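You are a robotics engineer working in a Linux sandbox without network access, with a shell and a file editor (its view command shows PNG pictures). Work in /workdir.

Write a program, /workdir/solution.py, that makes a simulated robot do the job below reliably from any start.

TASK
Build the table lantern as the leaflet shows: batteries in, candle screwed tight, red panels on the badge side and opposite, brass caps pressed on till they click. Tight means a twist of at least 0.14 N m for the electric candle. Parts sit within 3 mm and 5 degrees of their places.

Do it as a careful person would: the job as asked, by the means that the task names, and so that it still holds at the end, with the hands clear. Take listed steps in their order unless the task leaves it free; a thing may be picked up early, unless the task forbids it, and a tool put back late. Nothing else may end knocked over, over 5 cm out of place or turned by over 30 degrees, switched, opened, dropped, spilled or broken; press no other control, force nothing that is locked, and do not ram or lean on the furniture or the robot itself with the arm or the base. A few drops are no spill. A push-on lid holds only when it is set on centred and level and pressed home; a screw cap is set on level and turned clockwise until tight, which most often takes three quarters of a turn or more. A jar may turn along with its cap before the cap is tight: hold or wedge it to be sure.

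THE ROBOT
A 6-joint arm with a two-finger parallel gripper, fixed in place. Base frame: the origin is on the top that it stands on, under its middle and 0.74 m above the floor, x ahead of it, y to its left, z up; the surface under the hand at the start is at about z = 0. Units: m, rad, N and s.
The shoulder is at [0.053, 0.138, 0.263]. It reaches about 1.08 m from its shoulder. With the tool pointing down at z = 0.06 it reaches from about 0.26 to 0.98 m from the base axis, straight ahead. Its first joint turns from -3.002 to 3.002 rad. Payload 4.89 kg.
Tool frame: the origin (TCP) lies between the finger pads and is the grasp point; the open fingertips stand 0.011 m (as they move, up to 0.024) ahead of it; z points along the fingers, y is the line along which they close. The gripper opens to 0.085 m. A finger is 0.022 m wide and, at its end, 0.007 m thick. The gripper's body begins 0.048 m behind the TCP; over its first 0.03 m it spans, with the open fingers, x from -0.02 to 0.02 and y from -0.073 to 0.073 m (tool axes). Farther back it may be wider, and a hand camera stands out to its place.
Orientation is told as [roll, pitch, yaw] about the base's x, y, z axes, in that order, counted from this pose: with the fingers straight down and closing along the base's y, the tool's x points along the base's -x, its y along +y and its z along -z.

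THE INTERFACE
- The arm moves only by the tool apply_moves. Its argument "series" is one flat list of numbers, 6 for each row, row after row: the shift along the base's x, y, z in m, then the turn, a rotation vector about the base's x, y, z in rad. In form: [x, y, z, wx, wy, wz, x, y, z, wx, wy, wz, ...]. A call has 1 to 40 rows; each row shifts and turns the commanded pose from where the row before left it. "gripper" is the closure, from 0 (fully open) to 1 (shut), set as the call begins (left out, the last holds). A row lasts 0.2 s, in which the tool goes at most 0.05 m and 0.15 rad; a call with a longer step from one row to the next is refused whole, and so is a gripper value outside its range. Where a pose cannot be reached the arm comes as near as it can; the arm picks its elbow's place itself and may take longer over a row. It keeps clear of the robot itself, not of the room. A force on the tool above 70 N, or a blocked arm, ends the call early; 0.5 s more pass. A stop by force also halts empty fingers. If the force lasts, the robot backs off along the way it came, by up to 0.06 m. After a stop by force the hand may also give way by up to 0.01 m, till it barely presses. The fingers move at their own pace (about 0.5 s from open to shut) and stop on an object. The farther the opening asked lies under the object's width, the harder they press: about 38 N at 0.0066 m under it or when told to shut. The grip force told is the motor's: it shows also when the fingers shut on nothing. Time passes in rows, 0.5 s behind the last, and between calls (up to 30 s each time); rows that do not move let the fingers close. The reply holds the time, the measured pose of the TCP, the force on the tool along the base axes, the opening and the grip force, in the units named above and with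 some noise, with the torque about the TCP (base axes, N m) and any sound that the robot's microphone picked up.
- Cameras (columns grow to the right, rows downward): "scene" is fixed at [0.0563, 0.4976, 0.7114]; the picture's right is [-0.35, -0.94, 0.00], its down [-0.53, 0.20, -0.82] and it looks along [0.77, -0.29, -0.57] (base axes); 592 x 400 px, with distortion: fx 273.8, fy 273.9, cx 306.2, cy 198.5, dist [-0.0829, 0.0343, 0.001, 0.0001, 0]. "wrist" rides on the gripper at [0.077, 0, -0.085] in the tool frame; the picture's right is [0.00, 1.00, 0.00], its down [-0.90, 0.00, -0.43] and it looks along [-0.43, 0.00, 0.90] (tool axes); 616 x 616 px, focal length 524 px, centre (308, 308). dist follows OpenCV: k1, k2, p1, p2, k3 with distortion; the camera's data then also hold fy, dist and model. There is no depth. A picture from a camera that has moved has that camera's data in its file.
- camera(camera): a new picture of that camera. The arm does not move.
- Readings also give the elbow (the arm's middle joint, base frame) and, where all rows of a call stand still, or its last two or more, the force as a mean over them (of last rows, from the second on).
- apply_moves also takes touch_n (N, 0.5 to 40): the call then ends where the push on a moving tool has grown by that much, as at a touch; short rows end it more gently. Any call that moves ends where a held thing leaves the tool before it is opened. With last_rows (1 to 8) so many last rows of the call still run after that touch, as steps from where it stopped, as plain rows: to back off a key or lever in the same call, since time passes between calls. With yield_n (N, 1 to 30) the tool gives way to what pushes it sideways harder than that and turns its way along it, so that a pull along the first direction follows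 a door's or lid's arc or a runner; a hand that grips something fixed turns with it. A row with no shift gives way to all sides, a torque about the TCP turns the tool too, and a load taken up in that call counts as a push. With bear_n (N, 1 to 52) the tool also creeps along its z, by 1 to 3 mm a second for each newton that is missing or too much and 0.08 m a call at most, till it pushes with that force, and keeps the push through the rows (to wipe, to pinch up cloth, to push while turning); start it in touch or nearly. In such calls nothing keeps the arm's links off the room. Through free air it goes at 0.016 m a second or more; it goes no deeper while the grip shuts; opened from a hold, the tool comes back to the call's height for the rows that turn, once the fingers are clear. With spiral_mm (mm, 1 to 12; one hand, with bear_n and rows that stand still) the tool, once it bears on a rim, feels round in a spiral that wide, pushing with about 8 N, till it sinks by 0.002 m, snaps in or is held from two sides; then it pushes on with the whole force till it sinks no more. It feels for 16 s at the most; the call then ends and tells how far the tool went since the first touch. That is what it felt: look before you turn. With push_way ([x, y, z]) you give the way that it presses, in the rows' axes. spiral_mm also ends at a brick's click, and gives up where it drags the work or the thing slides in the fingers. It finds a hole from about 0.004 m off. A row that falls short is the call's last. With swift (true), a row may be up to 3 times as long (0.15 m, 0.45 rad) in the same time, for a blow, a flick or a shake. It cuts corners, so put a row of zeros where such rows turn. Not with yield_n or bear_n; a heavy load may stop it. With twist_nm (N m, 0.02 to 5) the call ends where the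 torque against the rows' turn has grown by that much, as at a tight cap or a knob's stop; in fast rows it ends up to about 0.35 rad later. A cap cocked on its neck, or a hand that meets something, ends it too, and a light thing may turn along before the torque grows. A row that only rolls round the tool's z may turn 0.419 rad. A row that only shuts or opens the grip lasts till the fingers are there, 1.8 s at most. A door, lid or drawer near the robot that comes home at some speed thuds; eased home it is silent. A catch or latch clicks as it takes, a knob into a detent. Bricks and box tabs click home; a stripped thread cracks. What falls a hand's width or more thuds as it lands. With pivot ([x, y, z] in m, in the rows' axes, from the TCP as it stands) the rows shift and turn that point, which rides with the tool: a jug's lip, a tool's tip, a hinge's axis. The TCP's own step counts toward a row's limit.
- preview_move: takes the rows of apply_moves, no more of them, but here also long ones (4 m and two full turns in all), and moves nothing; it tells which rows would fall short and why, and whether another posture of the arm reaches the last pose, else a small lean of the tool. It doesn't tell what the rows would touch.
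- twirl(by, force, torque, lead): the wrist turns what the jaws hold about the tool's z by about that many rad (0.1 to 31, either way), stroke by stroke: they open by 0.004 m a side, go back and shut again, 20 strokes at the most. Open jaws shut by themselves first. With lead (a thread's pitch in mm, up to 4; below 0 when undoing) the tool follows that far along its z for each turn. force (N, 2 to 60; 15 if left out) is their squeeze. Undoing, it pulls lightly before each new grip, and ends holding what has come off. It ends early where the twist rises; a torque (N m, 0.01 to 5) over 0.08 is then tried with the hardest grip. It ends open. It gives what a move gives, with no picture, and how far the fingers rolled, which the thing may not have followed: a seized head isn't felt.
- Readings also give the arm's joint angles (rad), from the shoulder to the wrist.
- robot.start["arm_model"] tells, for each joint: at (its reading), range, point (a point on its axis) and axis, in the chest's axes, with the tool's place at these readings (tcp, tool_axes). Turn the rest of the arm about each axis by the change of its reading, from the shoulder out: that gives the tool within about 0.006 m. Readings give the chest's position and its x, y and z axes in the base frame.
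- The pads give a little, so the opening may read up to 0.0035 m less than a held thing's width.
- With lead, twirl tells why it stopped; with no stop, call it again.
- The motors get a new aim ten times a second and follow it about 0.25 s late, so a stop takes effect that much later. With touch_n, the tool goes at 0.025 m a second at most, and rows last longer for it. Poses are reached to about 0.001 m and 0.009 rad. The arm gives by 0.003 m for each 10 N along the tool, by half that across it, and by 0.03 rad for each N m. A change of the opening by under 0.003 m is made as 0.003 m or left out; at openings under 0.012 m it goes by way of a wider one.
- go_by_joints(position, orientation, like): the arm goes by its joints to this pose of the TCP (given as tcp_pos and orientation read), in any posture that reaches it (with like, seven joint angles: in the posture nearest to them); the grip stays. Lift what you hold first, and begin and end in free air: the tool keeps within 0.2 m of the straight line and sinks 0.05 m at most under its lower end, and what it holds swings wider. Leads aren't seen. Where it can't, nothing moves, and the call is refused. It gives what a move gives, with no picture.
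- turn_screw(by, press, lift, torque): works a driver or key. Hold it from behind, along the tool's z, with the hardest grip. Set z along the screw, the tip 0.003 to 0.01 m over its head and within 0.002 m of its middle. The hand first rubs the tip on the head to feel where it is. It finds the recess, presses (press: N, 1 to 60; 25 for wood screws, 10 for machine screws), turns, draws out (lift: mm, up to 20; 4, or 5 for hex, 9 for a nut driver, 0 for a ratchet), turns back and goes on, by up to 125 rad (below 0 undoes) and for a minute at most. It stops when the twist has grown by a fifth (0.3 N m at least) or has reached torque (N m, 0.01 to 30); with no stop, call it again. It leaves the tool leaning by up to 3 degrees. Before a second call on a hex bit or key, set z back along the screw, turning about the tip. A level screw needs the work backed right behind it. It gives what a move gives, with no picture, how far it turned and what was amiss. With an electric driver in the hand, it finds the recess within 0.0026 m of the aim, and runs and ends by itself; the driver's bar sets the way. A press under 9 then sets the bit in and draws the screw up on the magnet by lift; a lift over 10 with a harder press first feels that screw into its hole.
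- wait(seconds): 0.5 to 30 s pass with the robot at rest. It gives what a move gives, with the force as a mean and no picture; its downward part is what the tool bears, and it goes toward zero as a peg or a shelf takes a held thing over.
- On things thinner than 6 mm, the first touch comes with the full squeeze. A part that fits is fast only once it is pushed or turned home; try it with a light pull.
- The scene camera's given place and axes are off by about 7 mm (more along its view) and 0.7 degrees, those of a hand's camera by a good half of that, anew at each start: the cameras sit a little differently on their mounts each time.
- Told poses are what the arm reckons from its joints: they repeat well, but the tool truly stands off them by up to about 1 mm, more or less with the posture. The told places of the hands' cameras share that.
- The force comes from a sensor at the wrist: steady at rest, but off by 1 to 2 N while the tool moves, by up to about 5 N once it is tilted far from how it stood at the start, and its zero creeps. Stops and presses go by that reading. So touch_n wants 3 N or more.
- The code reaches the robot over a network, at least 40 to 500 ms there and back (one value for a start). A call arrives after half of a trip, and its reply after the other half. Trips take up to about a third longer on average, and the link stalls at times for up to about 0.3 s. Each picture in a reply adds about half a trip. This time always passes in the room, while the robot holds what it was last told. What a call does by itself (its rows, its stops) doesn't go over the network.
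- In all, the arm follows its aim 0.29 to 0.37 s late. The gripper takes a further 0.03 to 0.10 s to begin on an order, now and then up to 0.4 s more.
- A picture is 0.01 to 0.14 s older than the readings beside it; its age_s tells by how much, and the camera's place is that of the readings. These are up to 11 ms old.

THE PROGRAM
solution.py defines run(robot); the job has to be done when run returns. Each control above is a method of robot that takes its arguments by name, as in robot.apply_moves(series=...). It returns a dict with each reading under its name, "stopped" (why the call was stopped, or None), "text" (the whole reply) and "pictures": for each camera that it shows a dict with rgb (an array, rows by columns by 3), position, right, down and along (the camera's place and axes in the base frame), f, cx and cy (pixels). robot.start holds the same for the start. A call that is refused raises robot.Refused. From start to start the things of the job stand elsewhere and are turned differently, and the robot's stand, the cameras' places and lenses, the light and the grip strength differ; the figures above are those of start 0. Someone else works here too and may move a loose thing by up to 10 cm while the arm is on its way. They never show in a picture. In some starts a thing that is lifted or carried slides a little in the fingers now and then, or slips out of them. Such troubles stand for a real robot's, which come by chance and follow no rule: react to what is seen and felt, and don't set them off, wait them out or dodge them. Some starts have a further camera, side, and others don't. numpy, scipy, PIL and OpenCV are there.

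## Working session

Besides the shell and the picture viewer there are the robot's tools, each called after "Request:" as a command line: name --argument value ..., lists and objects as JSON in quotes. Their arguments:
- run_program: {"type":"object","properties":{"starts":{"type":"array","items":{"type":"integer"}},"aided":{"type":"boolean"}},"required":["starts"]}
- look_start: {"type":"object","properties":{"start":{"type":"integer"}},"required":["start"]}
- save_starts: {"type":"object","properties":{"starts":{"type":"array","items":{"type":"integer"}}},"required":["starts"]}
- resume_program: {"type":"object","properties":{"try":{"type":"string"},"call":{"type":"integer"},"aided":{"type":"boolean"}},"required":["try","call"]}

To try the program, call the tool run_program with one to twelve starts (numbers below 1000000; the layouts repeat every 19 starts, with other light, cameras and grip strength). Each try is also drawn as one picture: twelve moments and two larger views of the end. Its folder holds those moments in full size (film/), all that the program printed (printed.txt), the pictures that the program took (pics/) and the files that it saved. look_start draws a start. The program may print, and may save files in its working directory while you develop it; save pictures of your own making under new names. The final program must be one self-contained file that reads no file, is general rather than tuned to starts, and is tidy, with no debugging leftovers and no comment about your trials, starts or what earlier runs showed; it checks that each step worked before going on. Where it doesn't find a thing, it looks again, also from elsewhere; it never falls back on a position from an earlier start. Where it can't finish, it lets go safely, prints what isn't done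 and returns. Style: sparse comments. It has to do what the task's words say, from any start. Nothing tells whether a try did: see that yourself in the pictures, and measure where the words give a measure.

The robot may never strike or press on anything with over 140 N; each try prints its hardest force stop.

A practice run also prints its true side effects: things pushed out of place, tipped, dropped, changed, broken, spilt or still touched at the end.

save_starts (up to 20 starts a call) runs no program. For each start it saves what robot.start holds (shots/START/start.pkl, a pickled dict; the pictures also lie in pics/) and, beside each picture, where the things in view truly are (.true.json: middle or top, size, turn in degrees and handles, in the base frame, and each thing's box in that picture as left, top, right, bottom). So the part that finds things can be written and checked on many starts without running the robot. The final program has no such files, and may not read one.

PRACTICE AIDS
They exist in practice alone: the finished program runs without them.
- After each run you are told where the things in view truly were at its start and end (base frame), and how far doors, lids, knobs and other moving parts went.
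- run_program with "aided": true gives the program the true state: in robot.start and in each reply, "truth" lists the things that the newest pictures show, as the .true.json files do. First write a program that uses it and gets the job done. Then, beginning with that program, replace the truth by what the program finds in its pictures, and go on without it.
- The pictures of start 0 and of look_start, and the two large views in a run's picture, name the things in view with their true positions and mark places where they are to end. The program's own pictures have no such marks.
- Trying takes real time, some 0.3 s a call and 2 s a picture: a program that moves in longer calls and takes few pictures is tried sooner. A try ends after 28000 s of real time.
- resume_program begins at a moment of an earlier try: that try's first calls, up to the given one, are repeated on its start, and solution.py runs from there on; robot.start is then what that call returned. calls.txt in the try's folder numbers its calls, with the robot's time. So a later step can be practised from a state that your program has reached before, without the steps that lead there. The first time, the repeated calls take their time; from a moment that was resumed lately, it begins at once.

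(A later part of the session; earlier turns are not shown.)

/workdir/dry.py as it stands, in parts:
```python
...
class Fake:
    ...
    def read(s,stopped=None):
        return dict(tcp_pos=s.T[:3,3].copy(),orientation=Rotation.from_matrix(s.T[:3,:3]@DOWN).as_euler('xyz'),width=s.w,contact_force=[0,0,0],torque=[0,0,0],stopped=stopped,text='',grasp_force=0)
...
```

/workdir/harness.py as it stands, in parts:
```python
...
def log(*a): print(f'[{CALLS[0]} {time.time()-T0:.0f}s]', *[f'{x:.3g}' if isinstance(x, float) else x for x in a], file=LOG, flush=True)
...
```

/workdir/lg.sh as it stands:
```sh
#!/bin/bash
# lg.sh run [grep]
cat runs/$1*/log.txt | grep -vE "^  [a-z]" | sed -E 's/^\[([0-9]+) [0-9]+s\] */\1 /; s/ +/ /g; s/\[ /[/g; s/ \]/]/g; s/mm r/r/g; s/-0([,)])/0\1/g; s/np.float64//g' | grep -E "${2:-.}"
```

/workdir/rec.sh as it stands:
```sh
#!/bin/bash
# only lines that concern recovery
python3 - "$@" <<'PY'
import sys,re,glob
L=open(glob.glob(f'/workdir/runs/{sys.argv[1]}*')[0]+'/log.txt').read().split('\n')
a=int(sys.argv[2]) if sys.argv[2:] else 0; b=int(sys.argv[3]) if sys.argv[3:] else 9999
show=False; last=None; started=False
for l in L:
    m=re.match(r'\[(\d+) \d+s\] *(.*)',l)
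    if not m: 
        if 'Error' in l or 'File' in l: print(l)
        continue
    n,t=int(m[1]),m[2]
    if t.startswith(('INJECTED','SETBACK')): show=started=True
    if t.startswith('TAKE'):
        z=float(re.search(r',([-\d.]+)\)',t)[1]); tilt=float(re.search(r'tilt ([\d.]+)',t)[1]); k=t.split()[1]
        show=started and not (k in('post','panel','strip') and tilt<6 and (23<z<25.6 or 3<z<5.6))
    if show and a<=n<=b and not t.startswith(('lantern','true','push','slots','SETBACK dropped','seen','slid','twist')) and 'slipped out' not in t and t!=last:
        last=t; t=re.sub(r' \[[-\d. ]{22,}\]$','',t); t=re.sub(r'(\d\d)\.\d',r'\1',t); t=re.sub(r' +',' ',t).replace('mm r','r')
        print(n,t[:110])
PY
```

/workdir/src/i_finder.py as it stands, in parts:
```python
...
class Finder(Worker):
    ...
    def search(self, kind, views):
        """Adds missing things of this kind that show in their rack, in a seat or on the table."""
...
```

```bash
cd /workdir && ./lg.sh 046_start142 "SLIDE|slid|seen|TAKE cap|gripped 0.0(1[6-8]|2)|SETBACK stop|DOWN|PUT 1[6-9]" | tail -48 | cut -c1-130; echo; ./lg.sh 046_start145 | grep -B4 -A4 "SETBACK\|SLIDE" | cut -c1-130; echo;  ./lg.sh 046_start144 | grep -B3 -A3 "SETBACK" | cut -c1-130
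```

```text
62 TAKE cap (609.0,-214.7,28.8) yaw -6.6 tilt 90.0 0.073 [-0.53 0.76 1.54 1.96 1.72 2.75]
67 gripped 0.018 d(-0.5,0.7,-0.2)r(3,1,2) [0.5 0.2 0.4] 37
68 DOWN (319.6,-590.0,28.8) yaw 0.0 tilt 90.0
166 gripped 0.018 d(0.3,-0.6,-0.6)r(-2,-5,1) [-0.8 0.1 0.5] 36.9
179 gripped 0.018 d(-0.3,0.6,-0.5)r(0,-1,-8) [-0.5 0.2 0.3] 36.4
192 gripped 0.018 d(0.6,-0.2,-0.2)r(0,-2,-1) [-0.6 -0.3 0.4] 36.6
205 gripped 0.018 d(-0.2,-0.1,-0.8)r(3,-4,-1) [-0.7 0.1 0.2] 36.8
316 SLIDE leaflet (476.4,-179.6,19.8) yaw 96.4 tilt 0.0 (410.1,-307.7,19.8) yaw 103.2 tilt 0.0
321 slid (409.3,-303.9,19.8) yaw 103.3 tilt 0.0 [-2.4 1.3 -0.1]
327 seen d(-2.2,0.1,0.0)r(0,0,-5) 0.832 234
340 SLIDE leaflet (409.8,-306.0,19.8) yaw 103.0 tilt 0.0 (476.4,-179.6,19.8) yaw 96.4 tilt 0.0
345 slid (476.3,-178.9,19.8) yaw 96.2 tilt 0.0 [-2.3 0.3 -1.]
351 seen d(3.9,0.3,0.0)r(0,0,4) 0.605 202
364 TAKE cap (804.1,-271.1,28.8) yaw 86.5 tilt 90.0 1.15 [-0.28 1.05 1.29 2.55 2.32 1.27]
369 gripped 0.0173 d(0.6,-1.1,-1.9)r(-3,-9,6) [1.1 -0.2 1.2] 36.9
370 PUT 17 [-1.16 0.38 1.89 2.35 0.78 1.68]
371 SETBACK stopped in row 15: the held thing left the tool; the commanded pose is now the measured one
380 TAKE cap (700.5,-105.4,28.8) yaw 176.9 tilt 90.0 0.814 [-0.38 0.7 1.75 2.45 1.57 -0.32]
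385 gripped 0.0173 d(0.2,0.0,-0.7)r(3,-2,-3) [-0.3 -0.1 -0.2] 36.9
386 PUT 17 [-1.17 1.07 0.86 0.36 0.72 0.]
401 TAKE cap (319.6,-590.0,28.8) yaw 0.0 tilt 90.0 0.859 [-1.1 0.94 1.34 1.86 2.24 2.19]
406 gripped 0.0173 d(0.3,0.7,-1.2)r(-2,-4,-5) [1.1 0.6 -0.3] 36.4
407 PUT 18 [-1.05 0.6 1.56 2.36 0.79 1.85]
425 TAKE cap (528.1,100.7,28.8) yaw 126.8 tilt 90.0 0.859 [0.32 0.73 2.32 3.35 2.29 1.13]
430 gripped 0.018 d(-0.9,-0.0,0.5)r(-4,0,-2) [0.5 -1.1 -0.3] 36.5
431 PUT 16 [-0.98 0.34 2.02 2.62 0.8 1.93]
446 TAKE cap (568.8,-227.2,28.8) yaw -108.5 tilt 90.0 0.65 [-0.52 0.61 2.01 2.69 1.89 -1.78]
451 gripped 0.018 d(0.7,-1.0,0.0)r(1,1,-4) [0.5 -0.2 0.] 36.9
452 DOWN (664.8,101.0,28.8) yaw 60.0 tilt 90.0
453 SETBACK stopped in row 17: the held thing left the tool; the commanded pose is now the measured one
462 TAKE cap (647.1,-76.5,28.8) yaw 155.1 tilt 90.0 0.15 [-0.35 0.6 2.05 2.82 1.59 0.08]
467 gripped 0.018 d(0.1,0.2,0.4)r(3,1,4) [-0.4 -0.5 0.] 36.9
468 DOWN (664.8,101.0,28.8) yaw 60.0 tilt 90.0
469 SETBACK stopped in row 7: the held thing left the tool; the commanded pose is now the measured one
478 TAKE cap (661.2,-6.9,28.8) yaw 135.8 tilt 90.0 0.05 [-0.13 0.65 2.07 3.02 1.79 0.61]
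483 gripped 0.0173 d(0.3,-0.2,-0.3)r(4,3,-1) [-0.4 -1.2 -0.2] 36.7
484 DOWN (670.0,99.7,28.8) yaw 90.0 tilt 90.0
489 TAKE cap (670.0,99.7,28.8) yaw 90.0 tilt 90.0 0.859 [0.25 0.84 1.61 2.22 2.31 1.91]
494 gripped 0.0173 d(-0.5,-0.8,-0.4)r(1,1,3) [0.7 -0.9 0.2] 36.5
495 PUT 19 [-0.42 0.67 1.53 2.65 2.26 -2.22]

29 lantern d(-0.1,0.2,-0.0)r(0,0,0) 0.858 287
29 lantern d(0.0,-0.1,-0.1)r(0,0,0) 0.913 287
29 lantern d(-0.0,0.0,-0.1)r(0,0,0) 0.915 287
32 lantern d(-0.9,1.2,0.0)r(0,0,2) 0.0628 170
32 SETBACK the lantern does not show where it was
53 base (783.6,-361.5,16.2) yaw 81.9 tilt 0.0 0.951 next 0.547
53 leaflet [('(447.8,-380.2,18.4) yaw 86.8 tilt 0.0', 0.77, 258), ('(443.3,-457.2,15.1) yaw 86.9 tilt 0.0', 0.6, 190), ('(452.3,-2
61 lantern d(-0.1,0.2,-0.1)r(0,0,0) 0.913 256
61 lantern d(0.3,-0.0,-0.1)r(0,0,0) 0.923 254
--
248 lower d(-0.1,0.6,136.1)r(0,-6,1) [-0.3 0.7 0.5]
249 lower d(-0.6,0.7,1.2)r(2,-3,2) [-0.2 0.1 0.7]
251 TAKE panel (580.4,-607.3,23.8) yaw 180.0 tilt 1.1 0.0184 [-1.03 0.87 1.12 2. 1.58 2.12]
254 confirm d(-0.5,1.1,0.0)r(1,0,8) 0.388 120
254 SETBACK the panel is not where it was
259 slots [(0.08, 288), (0.8, 292), (0.0, 0), (0.0, 0), (0.0, 0)]
259 search panel ['(580.0,-607.6,24.2) yaw 179.9 tilt 2.7']
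259 marks panel 0
259 TAKE panel (580.0,-607.6,24.2) yaw 179.9 tilt 2.7 0.0471 [-1.04 0.91 1.02 1.89 1.55 2.1]
--
415 pressed True 0.71
416 TAKE cap (569.9,24.5,28.8) yaw 0.9 tilt 90.0 1.26 [-0.15 0.85 1.42 1.51 1.69 -0.12]
419 confirm d(0.0,0.1,0.2)r(18,0,0) 0.415 70
419 rival (582.2,24.7,28.8) yaw -179.8 tilt 90.0 0.641
419 SETBACK the cap has shifted
419 TAKE cap (582.2,24.7,28.8) yaw -179.8 tilt 90.0 0.767 [-0.18 0.61 1.85 2.13 1.63 -0.18]
422 confirm d(0.0,-0.1,0.2)r(5,0,0) 0.629 66
424 gripped 0.018 d(-0.1,2.8,1.1)r(-2,1,5) [-0.7 1.6 0.1] 30
425 DOWN (664.8,101.0,28.8) yaw 60.0 tilt 90.0

126 PUT 2 [-0.98 0.92 1.33 1.35 0.62 0.57]
129 hold d(0.2,0.1,-0.5)r(2,15,6) 0.515 121
129 lantern d(0.0,0.0,0.0)r(0,0,0) 0 0
129 SETBACK the lantern does not show where it was
131 find lantern (667.5,-305.8,20.2) yaw -162.1 tilt 0.0 0.767 209
133 find lantern (667.6,-306.0,20.2) yaw -162.2 tilt 0.0 0.781 414
133 PUT 2 [-0.98 0.91 1.35 1.38 0.63 0.59]
```

```bash
cd /workdir && cat > sl.py <<'E'
import glob,re,collections
takes=collections.Counter(); out=[]
for f in sorted(glob.glob('runs/0[2-9]*/log.txt')):
    L=open(f).read().split('\n'); kind=None; ev=[]
    for l in L:
        m=re.match(r'\[(\d+) \d+s\] *(.*)',l)
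        if not m: continue
        t=m[2]
        if t.startswith('TAKE'): kind=t.split()[1]; tk=t; inj=False
        if t.startswith('gripped') and kind: takes[kind]+=1; w=t.split()[1]
        if t.startswith('INJECTED'): inj=True
        if 'slipped out' in t and not inj: ev.append(f"{kind}@{m[1]}(w{w},c{re.search(r'tilt [0-9.]+ ([0-9.e-]+)',tk)[1]})")
        if t.startswith('SLID '): ev.append(f'slid:{kind}')
    if ev: print(f.split('/')[1],*ev)
print(takes)
E
python3 sl.py | cut -c1-260; ls runs/0[2-9]*/log.txt | wc -l
```

```text
022_start22 battery@51(w0.0136,c0) panel@268(w0.0049,c0.0506)
025_start40 candle@107(w0.0477,c0.896)
025_start46 cap@472(w0.0171,c0.859)
026_start50 cap@75(w0.0173,c0.949)
026_start51 slid:post
030_start66 post@199(w0.018,c0.000248)
030_start68 slid:panel
030_start73 strip@307(w0.0048,c0.22)
033_start76 post@130(w0.0181,c0.000347)
034_start121 slid:post
034_start122 slid:post
034_start124 panel@378(w0.0048,c0.914) slid:strip
043_start126 slid:post slid:panel slid:strip slid:strip
043_start127 panel@177(w0.0047,c0.108) slid:strip strip@430(w0.0369,c2.11)
043_start128 cap@75(w0.0181,c0.05) panel@184(w0.0053,c0.11)
043_start129 slid:post strip@492(w0.0048,c0.00617)
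043_start130 slid:post slid:panel panel@259(w0.0137,c3.38) slid:panel slid:panel slid:panel
043_start131 slid:panel slid:panel slid:panel slid:panel slid:panel slid:panel
044_start132 slid:post
044_start133 slid:post panel@330(w0.014,c3.32)
044_start134 slid:frame
044_start135 slid:post slid:post slid:panel slid:panel slid:panel slid:panel slid:panel slid:strip slid:strip slid:frame cap@479(w0.0172,c0.831) cap@513(w0.0172,c0.831)
044_start136 slid:post slid:post slid:frame cap@509(w0.0173,c0.859) cap@536(w0.0173,c0.859)
045_start138 cap@357(w0.0177,c0.814) cap@418(w0.0177,c0.891) cap@445(w0.017,c0.859)
045_start140 slid:panel
046_start142 slid:panel cap@371(w0.0173,c1.15) cap@453(w0.018,c0.65) cap@469(w0.018,c0.15)
046_start143 slid:post
046_start145 slid:panel
046_start146 slid:panel slid:frame
046_start147 slid:panel
Counter({'panel': 247, 'post': 225, 'cap': 215, 'strip': 214, 'battery': 76, 'candle': 70, 'frame': 36})
80
```

```bash
cd /workdir && for r in 045_start140 046_start142 046_start143 046_start145 046_start146 046_start147; do echo $r; ./lg.sh $r | grep -B2 -A7 "SLID " | grep -v lantern | cut -c1-90; done | head -90
```

```text
045_start140
230 true [-0.5 -0.2 -0.3] tilt 0
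230 hold d(0.0,0.2,-0.1)r(-1,16,3) 0.663 110
230 SLID d(0.2,0.2,-1.3)r(-1,14,2) 0.744 113
231 lower d(0.1,-0.5,134.7)r(-1,1,2) [0.2 0.1 0.]
232 lower d(-0.5,-0.2,1.6)r(-1,5,2) [0.1 -0.1 1.3]
239 PRESS panel 0 -0.112
239 pressed True -0.112
240 TAKE panel (631.2,-553.5,23.6) yaw -179.8 tilt 2.1 0.0371 [-0.95 0.89 1.07 1.92 1.55 2
046_start142
226 TRUE [1.5 1.1 -12.6] tilt 1
226 hold d(-0.1,-0.5,0.1)r(-2,5,-1) 0.628 102
226 SLID d(0.3,-0.2,12.8)r(-1,-1,-3) 0.89 98
228 true [0.9 1.3 -0.2] tilt 1
228 hold d(0.3,0.2,0.1)r(0,3,-1) 0.9 103
229 lower d(0.0,-0.6,135.4)r(-1,1,3) [-0.6 -0.3 -0.4]
230 lower d(-0.5,-1.1,0.9)r(-3,3,3) [-0.5 -0.7 0.2]
232 TAKE panel (578.6,-608.1,23.9) yaw 180.0 tilt 2.5 0.0437 [-1.04 0.9 1.03 1.9 1.55 2.1]
046_start143
203 true [-1.6 -0.1 1.4] tilt 3
203 hold d(0.5,-0.2,0.1)r(6,12,-1) 0.544 123
203 SLID d(1.0,-0.3,3.4)r(1,-68,0) 0.647 133
205 TRUE [0.8 0.7 4.4] tilt 1
205 hold d(-0.2,0.0,-0.1)r(0,3,0) 0.651 139
207 TRUE [1.1 0.8 4.4] tilt 1
207 hold d(0.1,-0.0,-0.0)r(0,1,0) 0.637 142
046_start145
247 true [0. -0.7 0.5] tilt 0
247 hold d(-0.2,-0.1,0.0)r(0,11,-1) 0.738 104
247 SLID d(-0.2,-0.2,-1.7)r(-2,-7,0) 0.828 103
248 lower d(-0.1,0.6,136.1)r(0,-6,1) [-0.3 0.7 0.5]
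249 lower d(-0.6,0.7,1.2)r(2,-3,2) [-0.2 0.1 0.7]
251 TAKE panel (580.4,-607.3,23.8) yaw 180.0 tilt 1.1 0.0184 [-1.03 0.87 1.12 2. 1.58 2.12
254 confirm d(-0.5,1.1,0.0)r(1,0,8) 0.388 120
254 SETBACK the panel is not where it was
259 slots [(0.08, 288), (0.8, 292), (0.0, 0), (0.0, 0), (0.0, 0)]
046_start146
227 TRUE [-0.1 -0.2 -11.2] tilt 0
227 hold d(0.3,-0.1,-0.0)r(0,5,0) 0.696 119
227 SLID d(-0.2,-0.1,11.1)r(1,-2,2) 0.862 121
229 true [-0.4 -0.4 0.2] tilt 0
229 hold d(-0.2,0.5,0.2)r(0,0,1) 0.848 120
230 lower d(-0.1,0.3,136.5)r(2,0,-6) [0.8 0.2 0.5]
231 lower d(-0.0,-0.2,-0.5)r(0,0,-6) [0.4 0.3 0.8]
233 TAKE panel (580.9,-554.0,24.1) yaw -179.9 tilt 1.8 0.0321 [-1. 0.8 1.23 2. 1.55 2.14]
--
334 TRUE [0.2 -0.3 -6.9] tilt 0
334 hold d(1.3,-1.2,0.4)r(4,-33,1) 0.416 167
334 SLID d(-0.6,0.3,6.5)r(-1,4,0) 0.753 176
336 true [-0.2 -0.6 0.4] tilt 0
336 hold d(-0.0,-0.1,-0.2)r(0,0,0) 0.721 176
337 lower d(-1.2,0.9,8.6)r(2,4,-1) [0. 0.3 -0.6]
338 lower d(-0.1,0.6,-0.1)r(2,0,-1) [0.3 0.5 1.1]
340 TAKE cap (542.1,42.8,28.9) yaw 98.3 tilt 90.0 1.26 [0.21 0.67 2.13 2.74 2.34 1.67]
046_start147
276 TRUE [0.4 -0.3 -2.6] tilt 0
276 hold d(1.2,-0.2,0.1)r(2,-7,-1) 0.775 119
276 SLID d(0.3,-0.1,3.8)r(2,-3,-1) 0.856 119
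277 lower d(-0.1,-0.2,135.2)r(0,-5,1) [0.9 0. 0.1]
278 lower d(0.3,0.2,-0.5)r(0,-5,1) [1.2 0.1 1.]
280 TAKE panel (629.5,-496.8,23.8) yaw 179.9 tilt 2.9 0.05 [-0.88 0.76 1.33 2.13 1.6 2.26]
283 confirm d(-0.4,-0.2,0.1)r(-4,-1,2) 0.845 120
285 gripped 0.0048 d(0.2,0.4,-0.9)r(-6,1,8) [1.2 0.2 0.7] 36.9
286 PUT 10 [-0.5 0.61 1.5 2.1 1.57 2.34]
```

Request:
run_program --starts '[148,149,150,151,152,153]' --aided true

```text
start 148: the program ran to its end; ended at 1232 s after 465 calls; force stops 0; side effects: none; picture: runs/047_start148/film.png
truly, at the start (base frame, m): lantern base middle [0.67, -0.324, 0.048], turned 72.0 degrees; lantern battery middle [0.546, -0.188, 0.045], turned 18.0 degrees; lantern battery middle [0.87, -0.393, 0.045], turned 156.0 degrees; grooved post middle [0.59, -0.148, 0.122], turned 90.0 degrees; grooved post middle [0.59, -0.092, 0.122], turned 180.0 degrees; grooved post middle [0.59, -0.038, 0.122], turned 90.0 degrees; grooved post middle [0.59, 0.017, 0.122], turned 0.0 degrees; red paper panel middle [0.63, -0.665, 0.08], turned 180.0 degrees; lattice strip middle [0.795, -0.663, 0.043], turned 180.0 degrees; blue paper panel middle [0.63, -0.61, 0.08], turned -180.0 degrees; lattice strip middle [0.795, -0.608, 0.043], turned 180.0 degrees; red paper panel middle [0.63, -0.555, 0.08], turned 180.0 degrees; lattice strip middle [0.795, -0.553, 0.043], turned 180.0 degrees; blue paper panel middle [0.63, -0.495, 0.08], turned -180.0 degrees; lattice strip middle [0.795, -0.498, 0.043], turned 180.0 degrees; lantern top frame middle [0.758, 0.012, 0.045], turned -136.0 degrees
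truly, at the end (base frame, m): lantern base middle [0.67, -0.324, 0.048], turned 71.0 degrees; grooved post middle [0.707, -0.397, 0.131], turned 71.0 degrees; grooved post middle [0.744, -0.287, 0.131], turned 161.0 degrees; grooved post middle [0.596, -0.36, 0.131], turned -19.0 degrees; grooved post middle [0.633, -0.25, 0.131], turned -109.0 degrees; red paper panel middle [0.725, -0.342, 0.111], turned 71.0 degrees; lattice strip middle [0.615, -0.305, 0.186], turned -109.0 degrees; blue paper panel middle [0.651, -0.378, 0.111], turned -19.0 degrees; lattice strip middle [0.725, -0.342, 0.186], turned 71.0 degrees; red paper panel middle [0.615, -0.305, 0.111], turned -109.0 degrees; lattice strip middle [0.652, -0.378, 0.186], turned -18.0 degrees; blue paper panel middle [0.689, -0.268, 0.111], turned -19.0 degrees; lattice strip middle [0.688, -0.268, 0.186], turned -18.0 degrees; lantern top frame middle [0.67, -0.323, 0.23], turned 71.0 degrees; electric candle middle [0.67, -0.324, 0.103], turned -97.0 degrees; corner cap middle [0.596, -0.36, 0.228], turned -63.0 degrees
the lantern is built

start 149: the program ran to its end; ended at 1162 s after 485 calls; force stops 0; side effects: none; picture: runs/047_start149/film.png
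truly, at the start (base frame, m): lantern base middle [0.716, -0.311, 0.048], turned 26.0 degrees; lantern battery middle [0.654, 0.116, 0.045], turned -105.0 degrees; lantern battery middle [0.795, -0.061, 0.045], turned -115.0 degrees; grooved post middle [0.59, -0.148, 0.122], turned 90.0 degrees; grooved post middle [0.59, -0.092, 0.122], turned 180.0 degrees; grooved post middle [0.59, -0.038, 0.122], turned 90.0 degrees; grooved post middle [0.59, 0.017, 0.122], turned 0.0 degrees; red paper panel middle [0.63, -0.665, 0.08], turned 180.0 degrees; lattice strip middle [0.795, -0.663, 0.043], turned 180.0 degrees; blue paper panel middle [0.63, -0.61, 0.08], turned -180.0 degrees; lattice strip middle [0.795, -0.608, 0.043], turned 180.0 degrees; red paper panel middle [0.63, -0.555, 0.08], turned 180.0 degrees; lattice strip middle [0.795, -0.553, 0.043], turned 180.0 degrees; blue paper panel middle [0.63, -0.495, 0.08], turned -180.0 degrees; lattice strip middle [0.795, -0.498, 0.043], turned 180.0 degrees; lantern top frame middle [0.797, 0.093, 0.045], turned -118.0 degrees
truly, at the end (base frame, m): lantern base middle [0.716, -0.311, 0.048], turned 26.0 degrees; grooved post middle [0.793, -0.338, 0.131], turned 116.0 degrees; grooved post middle [0.689, -0.388, 0.131], turned 26.0 degrees; grooved post middle [0.743, -0.233, 0.131], turned -154.0 degrees; grooved post middle [0.638, -0.284, 0.131], turned -64.0 degrees; red paper panel middle [0.74, -0.363, 0.111], turned 26.0 degrees; lattice strip middle [0.69, -0.258, 0.186], turned -154.0 degrees; blue paper panel middle [0.768, -0.286, 0.111], turned 116.0 degrees; lattice strip middle [0.741, -0.363, 0.186], turned 26.0 degrees; red paper panel middle [0.691, -0.259, 0.111], turned -154.0 degrees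; lattice strip middle [0.768, -0.286, 0.186], turned 116.0 degrees; blue paper panel middle [0.663, -0.336, 0.111], turned -64.0 degrees; lattice strip middle [0.664, -0.336, 0.186], turned -64.0 degrees; lantern top frame middle [0.716, -0.311, 0.23], turned -154.0 degrees; electric candle middle [0.716, -0.311, 0.103], turned -104.0 degrees; corner cap middle [0.638, -0.284, 0.228], turned 160.0 degrees
the lantern is built

start 150: the program ran to its end; ended at 1573 s after 592 calls; force stops 0; side effects: none; picture: runs/047_start150/film.png
truly, at the start (base frame, m): lantern base middle [0.56, -0.365, 0.048], turned -99.0 degrees; lantern battery middle [0.682, -0.273, 0.045], turned 164.0 degrees; lantern battery middle [0.694, -0.125, 0.045], turned 8.0 degrees; grooved post middle [0.54, -0.148, 0.122], turned 90.0 degrees; grooved post middle [0.54, -0.092, 0.122], turned 180.0 degrees; grooved post middle [0.54, -0.038, 0.122], turned 90.0 degrees; grooved post middle [0.54, 0.017, 0.122], turned 0.0 degrees; red paper panel middle [0.58, -0.665, 0.08], turned 180.0 degrees; lattice strip middle [0.745, -0.663, 0.043], turned 180.0 degrees; blue paper panel middle [0.58, -0.61, 0.08], turned -180.0 degrees; lattice strip middle [0.745, -0.608, 0.043], turned 180.0 degrees; red paper panel middle [0.58, -0.555, 0.08], turned 180.0 degrees; lattice strip middle [0.745, -0.553, 0.043], turned 180.0 degrees; blue paper panel middle [0.58, -0.495, 0.08], turned -180.0 degrees; lattice strip middle [0.745, -0.498, 0.043], turned 180.0 degrees; lantern top frame middle [0.715, 0.137, 0.045], turned 145.0 degrees
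truly, at the end (base frame, m): lantern base middle [0.56, -0.365, 0.048], turned -99.0 degrees; lantern battery middle [0.559, -0.373, 0.081], turned 65.0 degrees; lantern battery middle [0.561, -0.356, 0.08], turned -88.0 degrees; grooved post middle [0.608, -0.431, 0.131], turned 81.0 degrees; grooved post middle [0.626, -0.316, 0.131], turned 171.0 degrees; grooved post middle [0.493, -0.413, 0.131], turned -10.0 degrees; grooved post middle [0.512, -0.298, 0.131], turned -99.0 degrees; red paper panel middle [0.617, -0.374, 0.111], turned 81.0 degrees; lattice strip middle [0.569, -0.307, 0.186], turned 171.0 degrees; blue paper panel middle [0.551, -0.422, 0.111], turned -9.0 degrees; lattice strip middle [0.503, -0.356, 0.186], turned -99.0 degrees; red paper panel middle [0.503, -0.355, 0.111], turned -99.0 degrees; lattice strip middle [0.617, -0.374, 0.186], turned 81.0 degrees; blue paper panel middle [0.569, -0.307, 0.111], turned 171.0 degrees; lattice strip middle [0.551, -0.422, 0.186], turned -9.0 degrees; lantern top frame middle [0.559, -0.364, 0.23], turned -99.0 degrees
setback: the fingers missed the cap
setback: stopped in row 7: the held thing left the tool; the commanded pose is now the measured one
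setback: the strip slipped out of the fingers
setback: the fingers missed the cap
setback: the fingers missed the cap
setback: stopped in row 10: the held thing left the tool; the commanded pose is now the measured one
setback: the cap slipped out of the fingers
setback: stopped in row 19: the held thing left the tool; the commanded pose is now the measured one
setback: the cap slipped out of the fingers
setback: the cap is not where it was

start 151: the program ran to its end; ended at 1678 s after 613 calls; force stops 0; side effects: none; picture: runs/047_start151/film.png
truly, at the start (base frame, m): lantern base middle [0.678, -0.339, 0.048], turned 89.0 degrees; lantern battery middle [0.533, -0.09, 0.045], turned 171.0 degrees; lantern battery middle [0.784, -0.379, 0.045], turned -147.0 degrees; grooved post middle [0.59, -0.148, 0.122], turned 90.0 degrees; grooved post middle [0.59, -0.092, 0.122], turned 180.0 degrees; grooved post middle [0.59, -0.038, 0.122], turned 90.0 degrees; grooved post middle [0.59, 0.017, 0.122], turned 0.0 degrees; red paper panel middle [0.63, -0.665, 0.08], turned 180.0 degrees; lattice strip middle [0.795, -0.663, 0.043], turned 180.0 degrees; blue paper panel middle [0.63, -0.61, 0.08], turned -180.0 degrees; lattice strip middle [0.795, -0.608, 0.043], turned 180.0 degrees; red paper panel middle [0.63, -0.555, 0.08], turned 180.0 degrees; lattice strip middle [0.795, -0.553, 0.043], turned 180.0 degrees; blue paper panel middle [0.63, -0.495, 0.08], turned -180.0 degrees; lattice strip middle [0.795, -0.498, 0.043], turned 180.0 degrees; lantern top frame middle [0.711, 0.058, 0.045], turned 103.0 degrees
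truly, at the end (base frame, m): lantern base middle [0.677, -0.339, 0.048], turned 89.0 degrees; grooved post middle [0.735, -0.398, 0.131], turned 89.0 degrees; grooved post middle [0.736, -0.282, 0.131], turned 179.0 degrees; grooved post middle [0.618, -0.396, 0.131], turned -1.0 degrees; grooved post middle [0.62, -0.28, 0.131], turned -91.0 degrees; red paper panel middle [0.735, -0.339, 0.111], turned 89.0 degrees; lattice strip middle [0.795, -0.663, 0.043], turned 180.0 degrees; blue paper panel middle [0.677, -0.397, 0.111], turned -1.0 degrees; lattice strip middle [0.795, -0.608, 0.043], turned 180.0 degrees; red paper panel middle [0.619, -0.338, 0.111], turned -90.0 degrees; lattice strip middle [0.795, -0.553, 0.043], turned 180.0 degrees; blue paper panel middle [0.542, -0.603, 0.037], turned -177.0 degrees; lattice strip middle [0.795, -0.498, 0.043], turned 180.0 degrees; lantern top frame middle [0.711, 0.058, 0.045], turned 103.0 degrees; electric candle middle [0.677, -0.339, 0.103], turned -108.0 degrees; corner cap middle [0.523, 0.052, 0.029], turned 63.0 degrees
setback: the panel slipped out of the fingers
setback: the panel does not go into its seat
setback: stopped in row 1: the held thing left the tool; the commanded pose is now the measured one
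setback: the panel slipped out of the fingers
not done: 1 x panel not fitted, 4 x strip not fitted, 1 x frame not fitted, 4 x cap not fitted

start 152: the program ran to its end; ended at 1164 s after 489 calls; force stops 0; side effects: none; picture: runs/047_start152/film.png
truly, at the start (base frame, m): lantern base middle [0.537, 0.071, 0.028], turned 45.0 degrees; lantern battery middle [0.58, -0.055, 0.025], turned 46.0 degrees; lantern battery middle [0.49, 0.206, 0.025], turned -169.0 degrees; grooved post middle [0.596, 0.256, 0.102], turned 45.0 degrees; grooved post middle [0.635, 0.295, 0.102], turned 135.0 degrees; grooved post middle [0.674, 0.334, 0.102], turned 45.0 degrees; grooved post middle [0.712, 0.373, 0.102], turned -45.0 degrees; red paper panel middle [0.258, -0.138, 0.06], turned 135.0 degrees; lattice strip middle [0.377, -0.253, 0.023], turned 135.0 degrees; blue paper panel middle [0.297, -0.099, 0.06], turned 135.0 degrees; lattice strip middle [0.415, -0.214, 0.023], turned 135.0 degrees; red paper panel middle [0.336, -0.06, 0.06], turned 135.0 degrees; lattice strip middle [0.454, -0.175, 0.023], turned 135.0 degrees; blue paper panel middle [0.378, -0.018, 0.06], turned 135.0 degrees; lattice strip middle [0.493, -0.136, 0.023], turned 135.0 degrees; lantern top frame middle [0.852, 0.232, 0.025], turned -147.0 degrees
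truly, at the end (base frame, m): lantern base middle [0.536, 0.071, 0.028], turned 45.0 degrees; lantern battery middle [0.542, 0.077, 0.06], turned 91.0 degrees; lantern battery middle [0.53, 0.065, 0.06], turned -123.0 degrees; grooved post middle [0.454, 0.071, 0.111], turned -45.0 degrees; grooved post middle [0.536, -0.011, 0.111], turned 45.0 degrees; grooved post middle [0.537, 0.153, 0.111], turned -135.0 degrees; grooved post middle [0.618, 0.071, 0.111], turned 135.0 degrees; red paper panel middle [0.495, 0.111, 0.091], turned -135.0 degrees; lattice strip middle [0.495, 0.029, 0.166], turned -45.0 degrees; blue paper panel middle [0.495, 0.029, 0.091], turned -45.0 degrees; lattice strip middle [0.495, 0.111, 0.166], turned -135.0 degrees; red paper panel middle [0.577, 0.029, 0.091], turned 45.0 degrees; lattice strip middle [0.577, 0.029, 0.166], turned 45.0 degrees; blue paper panel middle [0.578, 0.111, 0.091], turned 135.0 degrees; lattice strip middle [0.578, 0.111, 0.166], turned 135.0 degrees; lantern top frame middle [0.536, 0.071, 0.21], turned 45.0 degrees
setback: the cap is not where it was
setback: stopped in row 4: the held thing left the tool; the commanded pose is now the measured one
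setback: the cap slipped out of the fingers
the lantern is built

start 153: the program ran to its end; ended at 1436 s after 558 calls; force stops 0; side effects: none; picture: runs/047_start153/film.png
truly, at the start (base frame, m): lantern base middle [0.68, -0.32, 0.048], turned 90.0 degrees; lantern battery middle [0.893, 0.029, 0.045], turned -117.0 degrees; lantern battery middle [0.862, -0.25, 0.045], turned 68.0 degrees; grooved post middle [0.59, -0.148, 0.122], turned 90.0 degrees; grooved post middle [0.59, -0.092, 0.122], turned 180.0 degrees; grooved post middle [0.59, -0.038, 0.122], turned 90.0 degrees; grooved post middle [0.59, 0.017, 0.122], turned 0.0 degrees; red paper panel middle [0.63, -0.665, 0.08], turned 180.0 degrees; lattice strip middle [0.795, -0.662, 0.043], turned 180.0 degrees; blue paper panel middle [0.63, -0.61, 0.08], turned -180.0 degrees; lattice strip middle [0.795, -0.607, 0.043], turned 180.0 degrees; red paper panel middle [0.63, -0.555, 0.08], turned 180.0 degrees; lattice strip middle [0.795, -0.552, 0.043], turned 180.0 degrees; blue paper panel middle [0.63, -0.495, 0.08], turned -180.0 degrees; lattice strip middle [0.795, -0.497, 0.043], turned 180.0 degrees; lantern top frame middle [0.754, 0.057, 0.045], turned 38.0 degrees
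truly, at the end (base frame, m): lantern base middle [0.758, -0.364, 0.048], turned 87.0 degrees; grooved post middle [0.813, -0.425, 0.131], turned 87.0 degrees; grooved post middle [0.697, -0.419, 0.131], turned -3.0 degrees; grooved post middle [0.703, -0.303, 0.131], turned -93.0 degrees; red paper panel middle [0.816, -0.368, 0.111], turned 87.0 degrees; lattice strip middle [0.7, -0.362, 0.186], turned -93.0 degrees; blue paper panel middle [0.755, -0.423, 0.111], turned -3.0 degrees; lattice strip middle [0.816, -0.368, 0.186], turned 87.0 degrees; red paper panel middle [0.7, -0.361, 0.111], turned -93.0 degrees; lattice strip middle [0.756, -0.422, 0.186], turned -3.0 degrees; lattice strip middle [0.761, -0.306, 0.186], turned 177.0 degrees; lantern top frame middle [0.758, -0.365, 0.23], turned 87.0 degrees; electric candle middle [0.758, -0.364, 0.103], turned 98.0 degrees; corner cap middle [0.697, -0.419, 0.228], turned -148.0 degrees; corner cap middle [0.703, -0.303, 0.228], turned 177.0 degrees; corner cap middle [0.819, -0.309, 0.228], turned 101.0 degrees
setback: the lantern does not show where it was
setback: the post does not go into its seat
setback: the panel is not where it was
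setback: the strip is not where it was
the lantern is built
```

```bash
cd /workdir && ./rec.sh 047_start151 | cut -c1-130 | head -75
```

```text
292 search panel ['(630,-499,23) yaw 179 tilt 6.3']
296 marks panel 2
296 TAKE panel (630,-499,23) yaw 179 tilt 6.3 0.127
299 confirm d(-0.3,-0.2,0.1)r(5,-0,2) 0.704 121
301 gripped 0.005 d(0.2,0.3,-0.3)r(2,4,3) [-0.6 -3.9 1.4] 36
302 PUT 8
305 TRUE [ 2.5 -0. -16] tilt 0
305 hold d(1.1,0.3,0.0)r(-3,10,-2) 0.621 111
306 lower d(-0.5,-0.0,134)r(-0,1,-0) [ 0.2 -0.3 0.2]
307 lower d(-0.7,0.3,16)r(1,3,-0) [-0.5 -0.6 2. ]
309 TRUE [ 1. 0.9 -16] tilt 0
309 hold d(0.9,-0.0,0.0)r(-1,23,-3) 0.541 95
310 lower d(-1.0,-0.4,136)r(-2,3,2) [-0.5 -0.8 1. ]
311 lower d(-0.2,0.3,16)r(3,-4,2) [ 0. -1.3 1.7]
313 TRUE [ -0.2 1. -16] tilt 0
313 hold d(1.1,0.0,0.0)r(-1,11,-1) 0.551 97
314 lower d(-0.6,-0.9,136)r(-3,-1,4) [-0.5 -0.4 0.9]
315 lower d(-1.2,-0.5,15)r(-1,3,5) [-0.4 -1.3 1.3]
316 DOWN (629,-609,23) yaw 179 tilt 0.0
319 TRUE [ -1.2 16 -14] tilt 16
319 hold d(0.3,-0.0,-0.1)r(6,12,-3) 0.516 112
319 SLID d(0.8,-0.4,10)r(5,-2,3) 0.604 113
319 rack d(1.5,0.2,1.7)r(0,0,1) 0.88 386
320 lower d(-0.7,-0.1,17)r(-2,1,-3) [-0.3 -1.2 1.3]
322 TRUE [-0.9 15 -4.7] tilt 16
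322 hold d(0.2,0.2,-0.0)r(2,6,4) 0.621 113
322 rack d(1.6,0.2,1.5)r(0,0,1) 0.891 392
323 lower d(-0.0,-0.0,17)r(3,3,3) [-0.1 -1.1 1.1]
324 spiral d(0.7,-0.2,13)r(6,4,50) [-2.2 -2.9 8.3]
326 TRUE [-2.1 18 -3.2] tilt 19
326 hold d(-0.3,0.0,-0.2)r(-7,3,5) 0.676 115
326 rack d(1.5,0.6,1.6)r(0,0,1) 0.876 386
327 lower d(-0.3,-0.2,16)r(-3,-1,-7) [-0.3 -0.7 1.5]
328 spiral d(-1.1,1.4,11)r(-6,2,-19) [-2.9 -2.6 7.9]
333 racked d(0.4,-1.1,0.1)r(-21,-0,-6) 0.142 218
333 SETBACK the panel does not go into its seat
338 search panel ['(632,-553,41) yaw -90 tilt 89']
338 marks panel 0
338 SLIDE leaflet (456,-260,19) yaw 92 tilt 0.0 (476,-259,19) yaw 85 tilt 0.0
342 gripped 0.0026 d(-0.4,-0.2,-0.2)r(-2,1,2) [-0.6 0.1 0.8] 35
349 SHOVE panel True (632,-553,41) yaw -90 tilt 89 (631,-609,65) yaw -0.6 tilt 180 (490,-590,65) yaw -0.6 tilt 180
353 touched True [-0.73 -0.12 0.23] [-0.7 -0.7 1.9]
354 bearing [-0.9 -0.5 4.6]
355 shoved [-0.9 1.8 -2.47] [-0.5 -0.8 1. ]
362 search panel ['(563,-545,42) yaw -90 tilt 89']
362 marks panel 0
362 SLIDE leaflet (474,-252,19) yaw 86 tilt 0.0 (494,-253,19) yaw 79 tilt 0.0
366 gripped 0.0026 d(1.1,-0.7,0.2)r(0,2,-1) [-1.3 1.2 1. ] 35
373 TAKE panel (563,-545,42) yaw -90 tilt 89 3.55
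376 confirm d(-0.4,-0.3,-1.2)r(-2,-3,6) 0.695 176
378 gripped 0.0135 d(2.0,-2.0,-2.0)r(20,-3,-3) [-1.8 -2.1 7.4] 39
379 DOWN (572,-121,72) yaw 89 tilt 90
380 SETBACK stopped in row 1: the held thing left the tool; the commanded pose is now the measured one
385 search panel ['(540,-546,35) yaw -86 tilt 88']
385 marks panel 0
385 SHOVE panel True (540,-546,35) yaw -86 tilt 88 (544,-602,60) yaw -175 tilt 180 (490,-590,60) yaw -175 tilt 180
389 touched True [ 0.43 -0.11 2.87] [-0.6 -0.4 2.2]
390 bearing [-1.8 -0.5 6.1]
391 shoved [ 1.1 -0.7 0.57] [-0.7 -0.8 1.1]
398 search panel ['(540,-546,35) yaw -86 tilt 88']
398 marks panel 0
398 SHOVE panel True (540,-546,35) yaw -86 tilt 88 (543,-602,60) yaw -176 tilt 180 (490,-590,60) yaw -176 tilt 180
402 touched True [ 0.23 -0.64 2.95] [-1.2 -0.8 2.2]
403 bearing [-2.8 -1.4 6.7]
404 shoved [0.4 0.2 0.45] [-0.1 -1.2 0.9]
411 search panel ['(540,-546,35) yaw -86 tilt 88']
411 marks panel 0
411 SHOVE panel True (540,-546,35) yaw -86 tilt 88 (543,-602,60) yaw 3.7 tilt 180 (490,-590,60) yaw 3.7 tilt 180
415 touched True [0.87 0.27 2.91] [-0.6 -0.7 2.3]
416 bearing [-1.6 -0.6 6.2]
417 shoved [0.1 0.3 0.31] [-0.5 -1. 1.1]
424 search panel ['(540,-547,35) yaw -86 tilt 89']
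424 marks panel 0
424 SHOVE panel True (540,-547,35) yaw -86 tilt 89 (543,-603,60) yaw 3.6 tilt 180 (490,-590,60) yaw 3.6 tilt 180
428 touched True [0.45 0.17 3.16] [-0.3 -0.7 1.8]
```

```bash
cd /workdir && ./lg.sh 047_start150 | grep -B4 -A1 "SETBACK the fingers\|SETBACK stopped\|not where" | grep -v "slipped\|slots" | cut -c1-130; echo; ./lg.sh 047_start153 | grep -B14 -A1 "does not go" | cut -c1-120;  ./lg.sh 047_start153 | grep -B2 -A3 "is not where" | cut -c1-120
```

```text
62 marks panel 0
62 TAKE cap (368.0,-22.6,28.9) yaw -19.2 tilt 90.0 2.82 [0.05 0.59 2.62 3.24 2.3 1.53]
65 confirm d(0.0,0.2,-0.3)r(-3,0,0) 0.611 102
67 gripped 0 d(0.2,-0.1,0.9)r(3,1,-1) [-5. 2.6 -0.3] 26.1
69 SETBACK the fingers missed the cap
--
338 TAKE strip (745.2,-609.1,24.1) yaw 179.9 tilt 1.8 0.121 [-0.87 1.33 0.38 1.73 1.59 2.28]
341 confirm d(0.5,-0.2,0.0)r(-6,1,2) 0.794 108
343 gripped 0.0048 d(-0.6,-1.2,-0.4)r(-1,-1,-5) [-1.5 -1. 0.7] 29.6
344 PUT 11 [-0.92 0.29 1.85 2.15 1.57 0.81]
345 SETBACK stopped in row 7: the held thing left the tool; the commanded pose is now the measured one
--
389 lower d(0.6,0.3,8.4)r(0,-6,-5) [-1.5 -0.8 -0.2]
390 lower d(0.2,0.7,0.3)r(0,1,-5) [-1.9 -0.8 1.6]
392 TAKE cap (632.4,-253.6,28.9) yaw 33.9 tilt 90.0 1.02 [-0.61 0.69 1.77 2.46 1.57 1.94]
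395 confirm d(0.0,0.7,0.3)r(47,0,0) 0.553 66
397 SETBACK the fingers missed the cap
--
407 search cap ['(632.6,-253.2,28.9) yaw 34.2 tilt 90.0']
428 leaflet [('(439.4,-274.0,21.7) yaw 89.6 tilt 0.0', 0.82, 369), ('(438.9,-350.6,22.7) yaw 89.5 tilt 0.0', 0.58, 286), ('(440.7,
428 TAKE cap (632.6,-253.2,28.9) yaw 34.2 tilt 90.0 1.03 [-0.61 0.69 1.77 2.46 1.57 1.93]
431 confirm d(0.0,0.8,-0.2)r(34,0,0) 0.59 66
433 SETBACK the fingers missed the cap
--
464 TAKE cap (632.5,-253.3,28.9) yaw 34.3 tilt 90.0 1.14 [-0.37 0.94 1.31 1.75 2.18 2.33]
467 confirm d(0.0,0.2,0.6)r(-4,0,0) 0.642 52
469 gripped 0.0177 d(-0.9,-0.5,-0.2)r(2,-2,2) [-5.4 -0.8 2.9] 31.2
470 PUT 17 [-1.31 0.37 1.77 1.79 0.84 1.07]
471 SETBACK stopped in row 10: the held thing left the tool; the commanded pose is now the measured one
--
573 TAKE cap (664.8,101.0,28.9) yaw 60.0 tilt 90.0 0.859 [0.19 0.95 1.28 1.66 2.13 2.45]
576 confirm d(0.0,2.3,-1.0)r(-16,0,0) 0.618 52
578 gripped 0.0171 d(-0.6,0.9,0.1)r(-1,3,-1) [-5.6 0.3 2.4] 31.4
579 PUT 18 [-1.04 0.89 0.82 1.04 1.1 0.52]
580 SETBACK stopped in row 19: the held thing left the tool; the commanded pose is now the measured one
--
589 hint cap (555.8,-154.6,54.9) yaw -85.7 tilt 90.0 0.485 -> 0.485 ['(555.8,-154.6,54.9) yaw -85.7 tilt 90.0']
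589 search cap ['(555.8,-154.6,54.9) yaw -85.7 tilt 90.0']
589 TAKE cap (555.8,-154.6,54.9) yaw -85.7 tilt 90.0 0.693 [-0.58 0.47 2.09 2.56 1.57 -2.23]
592 confirm d(0.0,1.7,4.7)r(20,0,0) 0.1 68
592 SETBACK the cap is not where it was
592 END 1.57e+03 181

232 lantern d(0.0,0.1,-0.1)r(0,0,-1) 0.693 224
234 TRUE [1.2 -0.2 4.1] tilt 0
234 hold d(-0.4,-0.4,-0.1)r(-1,7,-1) 0.622 139
234 lantern d(0.2,-0.1,-0.2)r(0,0,0) 0.657 225
236 TRUE [1.9 -0.3 3.4] tilt 0
236 hold d(0.7,-0.2,0.0)r(-1,0,0) 0.625 139
236 SLID d(0.6,-0.2,-3.0)r(-1,6,0) 0.714 133
236 lantern d(-0.0,-0.0,-0.2)r(0,0,0) 0.659 228
237 lower d(-1.4,-1.5,20.3)r(-8,4,10) [0.1 1.9 0.4]
238 spiral d(-0.3,-1.9,19.6)r(1,-1,-4) [0.5 3.4 7.7]
239 DOWN (590.0,170.0,20.0) yaw 30.0 tilt 0.0
241 true [0.2 -1.1 1.6] tilt 2
241 hold d(-1.1,0.4,-0.3)r(-1,-14,-1) 0.669 133
242 down d(-0.3,-0.4,-1.3)r(-3,-1,-4) [-0.1 2.1 0.7]
245 SETBACK the post does not go into its seat
250 slots [(0.0, 0), (0.08, 32), (0.07, 150), (0.0, 0), (0.0, 0)]
290 TAKE panel (629.2,-609.7,24.0) yaw 180.0 tilt 4.3 0.0746 [-1. 1.03 0.79 1.76 1.53 2.14]
293 confirm d(0.1,0.2,-0.0)r(3,0,-3) 0.233 120
293 SETBACK the panel is not where it was
298 slots [(0.1, 289), (0.75, 292), (0.0, 0), (0.0, 0), (0.0, 0)]
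298 search panel ['(629.3,-607.6,24.3) yaw -179.9 tilt 2.6']
298 marks panel 0
--
337 TAKE strip (794.9,-608.4,24.0) yaw -179.7 tilt 2.0 0.436 [-0.92 1.27 0.62 2.11 1.23 2.26]
340 confirm d(0.3,-0.9,-0.1)r(3,0,-7) 0.392 90
340 SETBACK the strip is not where it was
345 slots [(0.8, 225), (0.0, 0), (0.0, 0), (0.0, 0), (0.0, 0)]
345 search strip ['(794.5,-608.1,24.4) yaw 179.9 tilt 0.9']
345 TAKE strip (794.5,-608.1,24.4) yaw 179.9 tilt 0.9 0.415 [-0.91 1.24 0.69 2.19 1.27 2.27]
```

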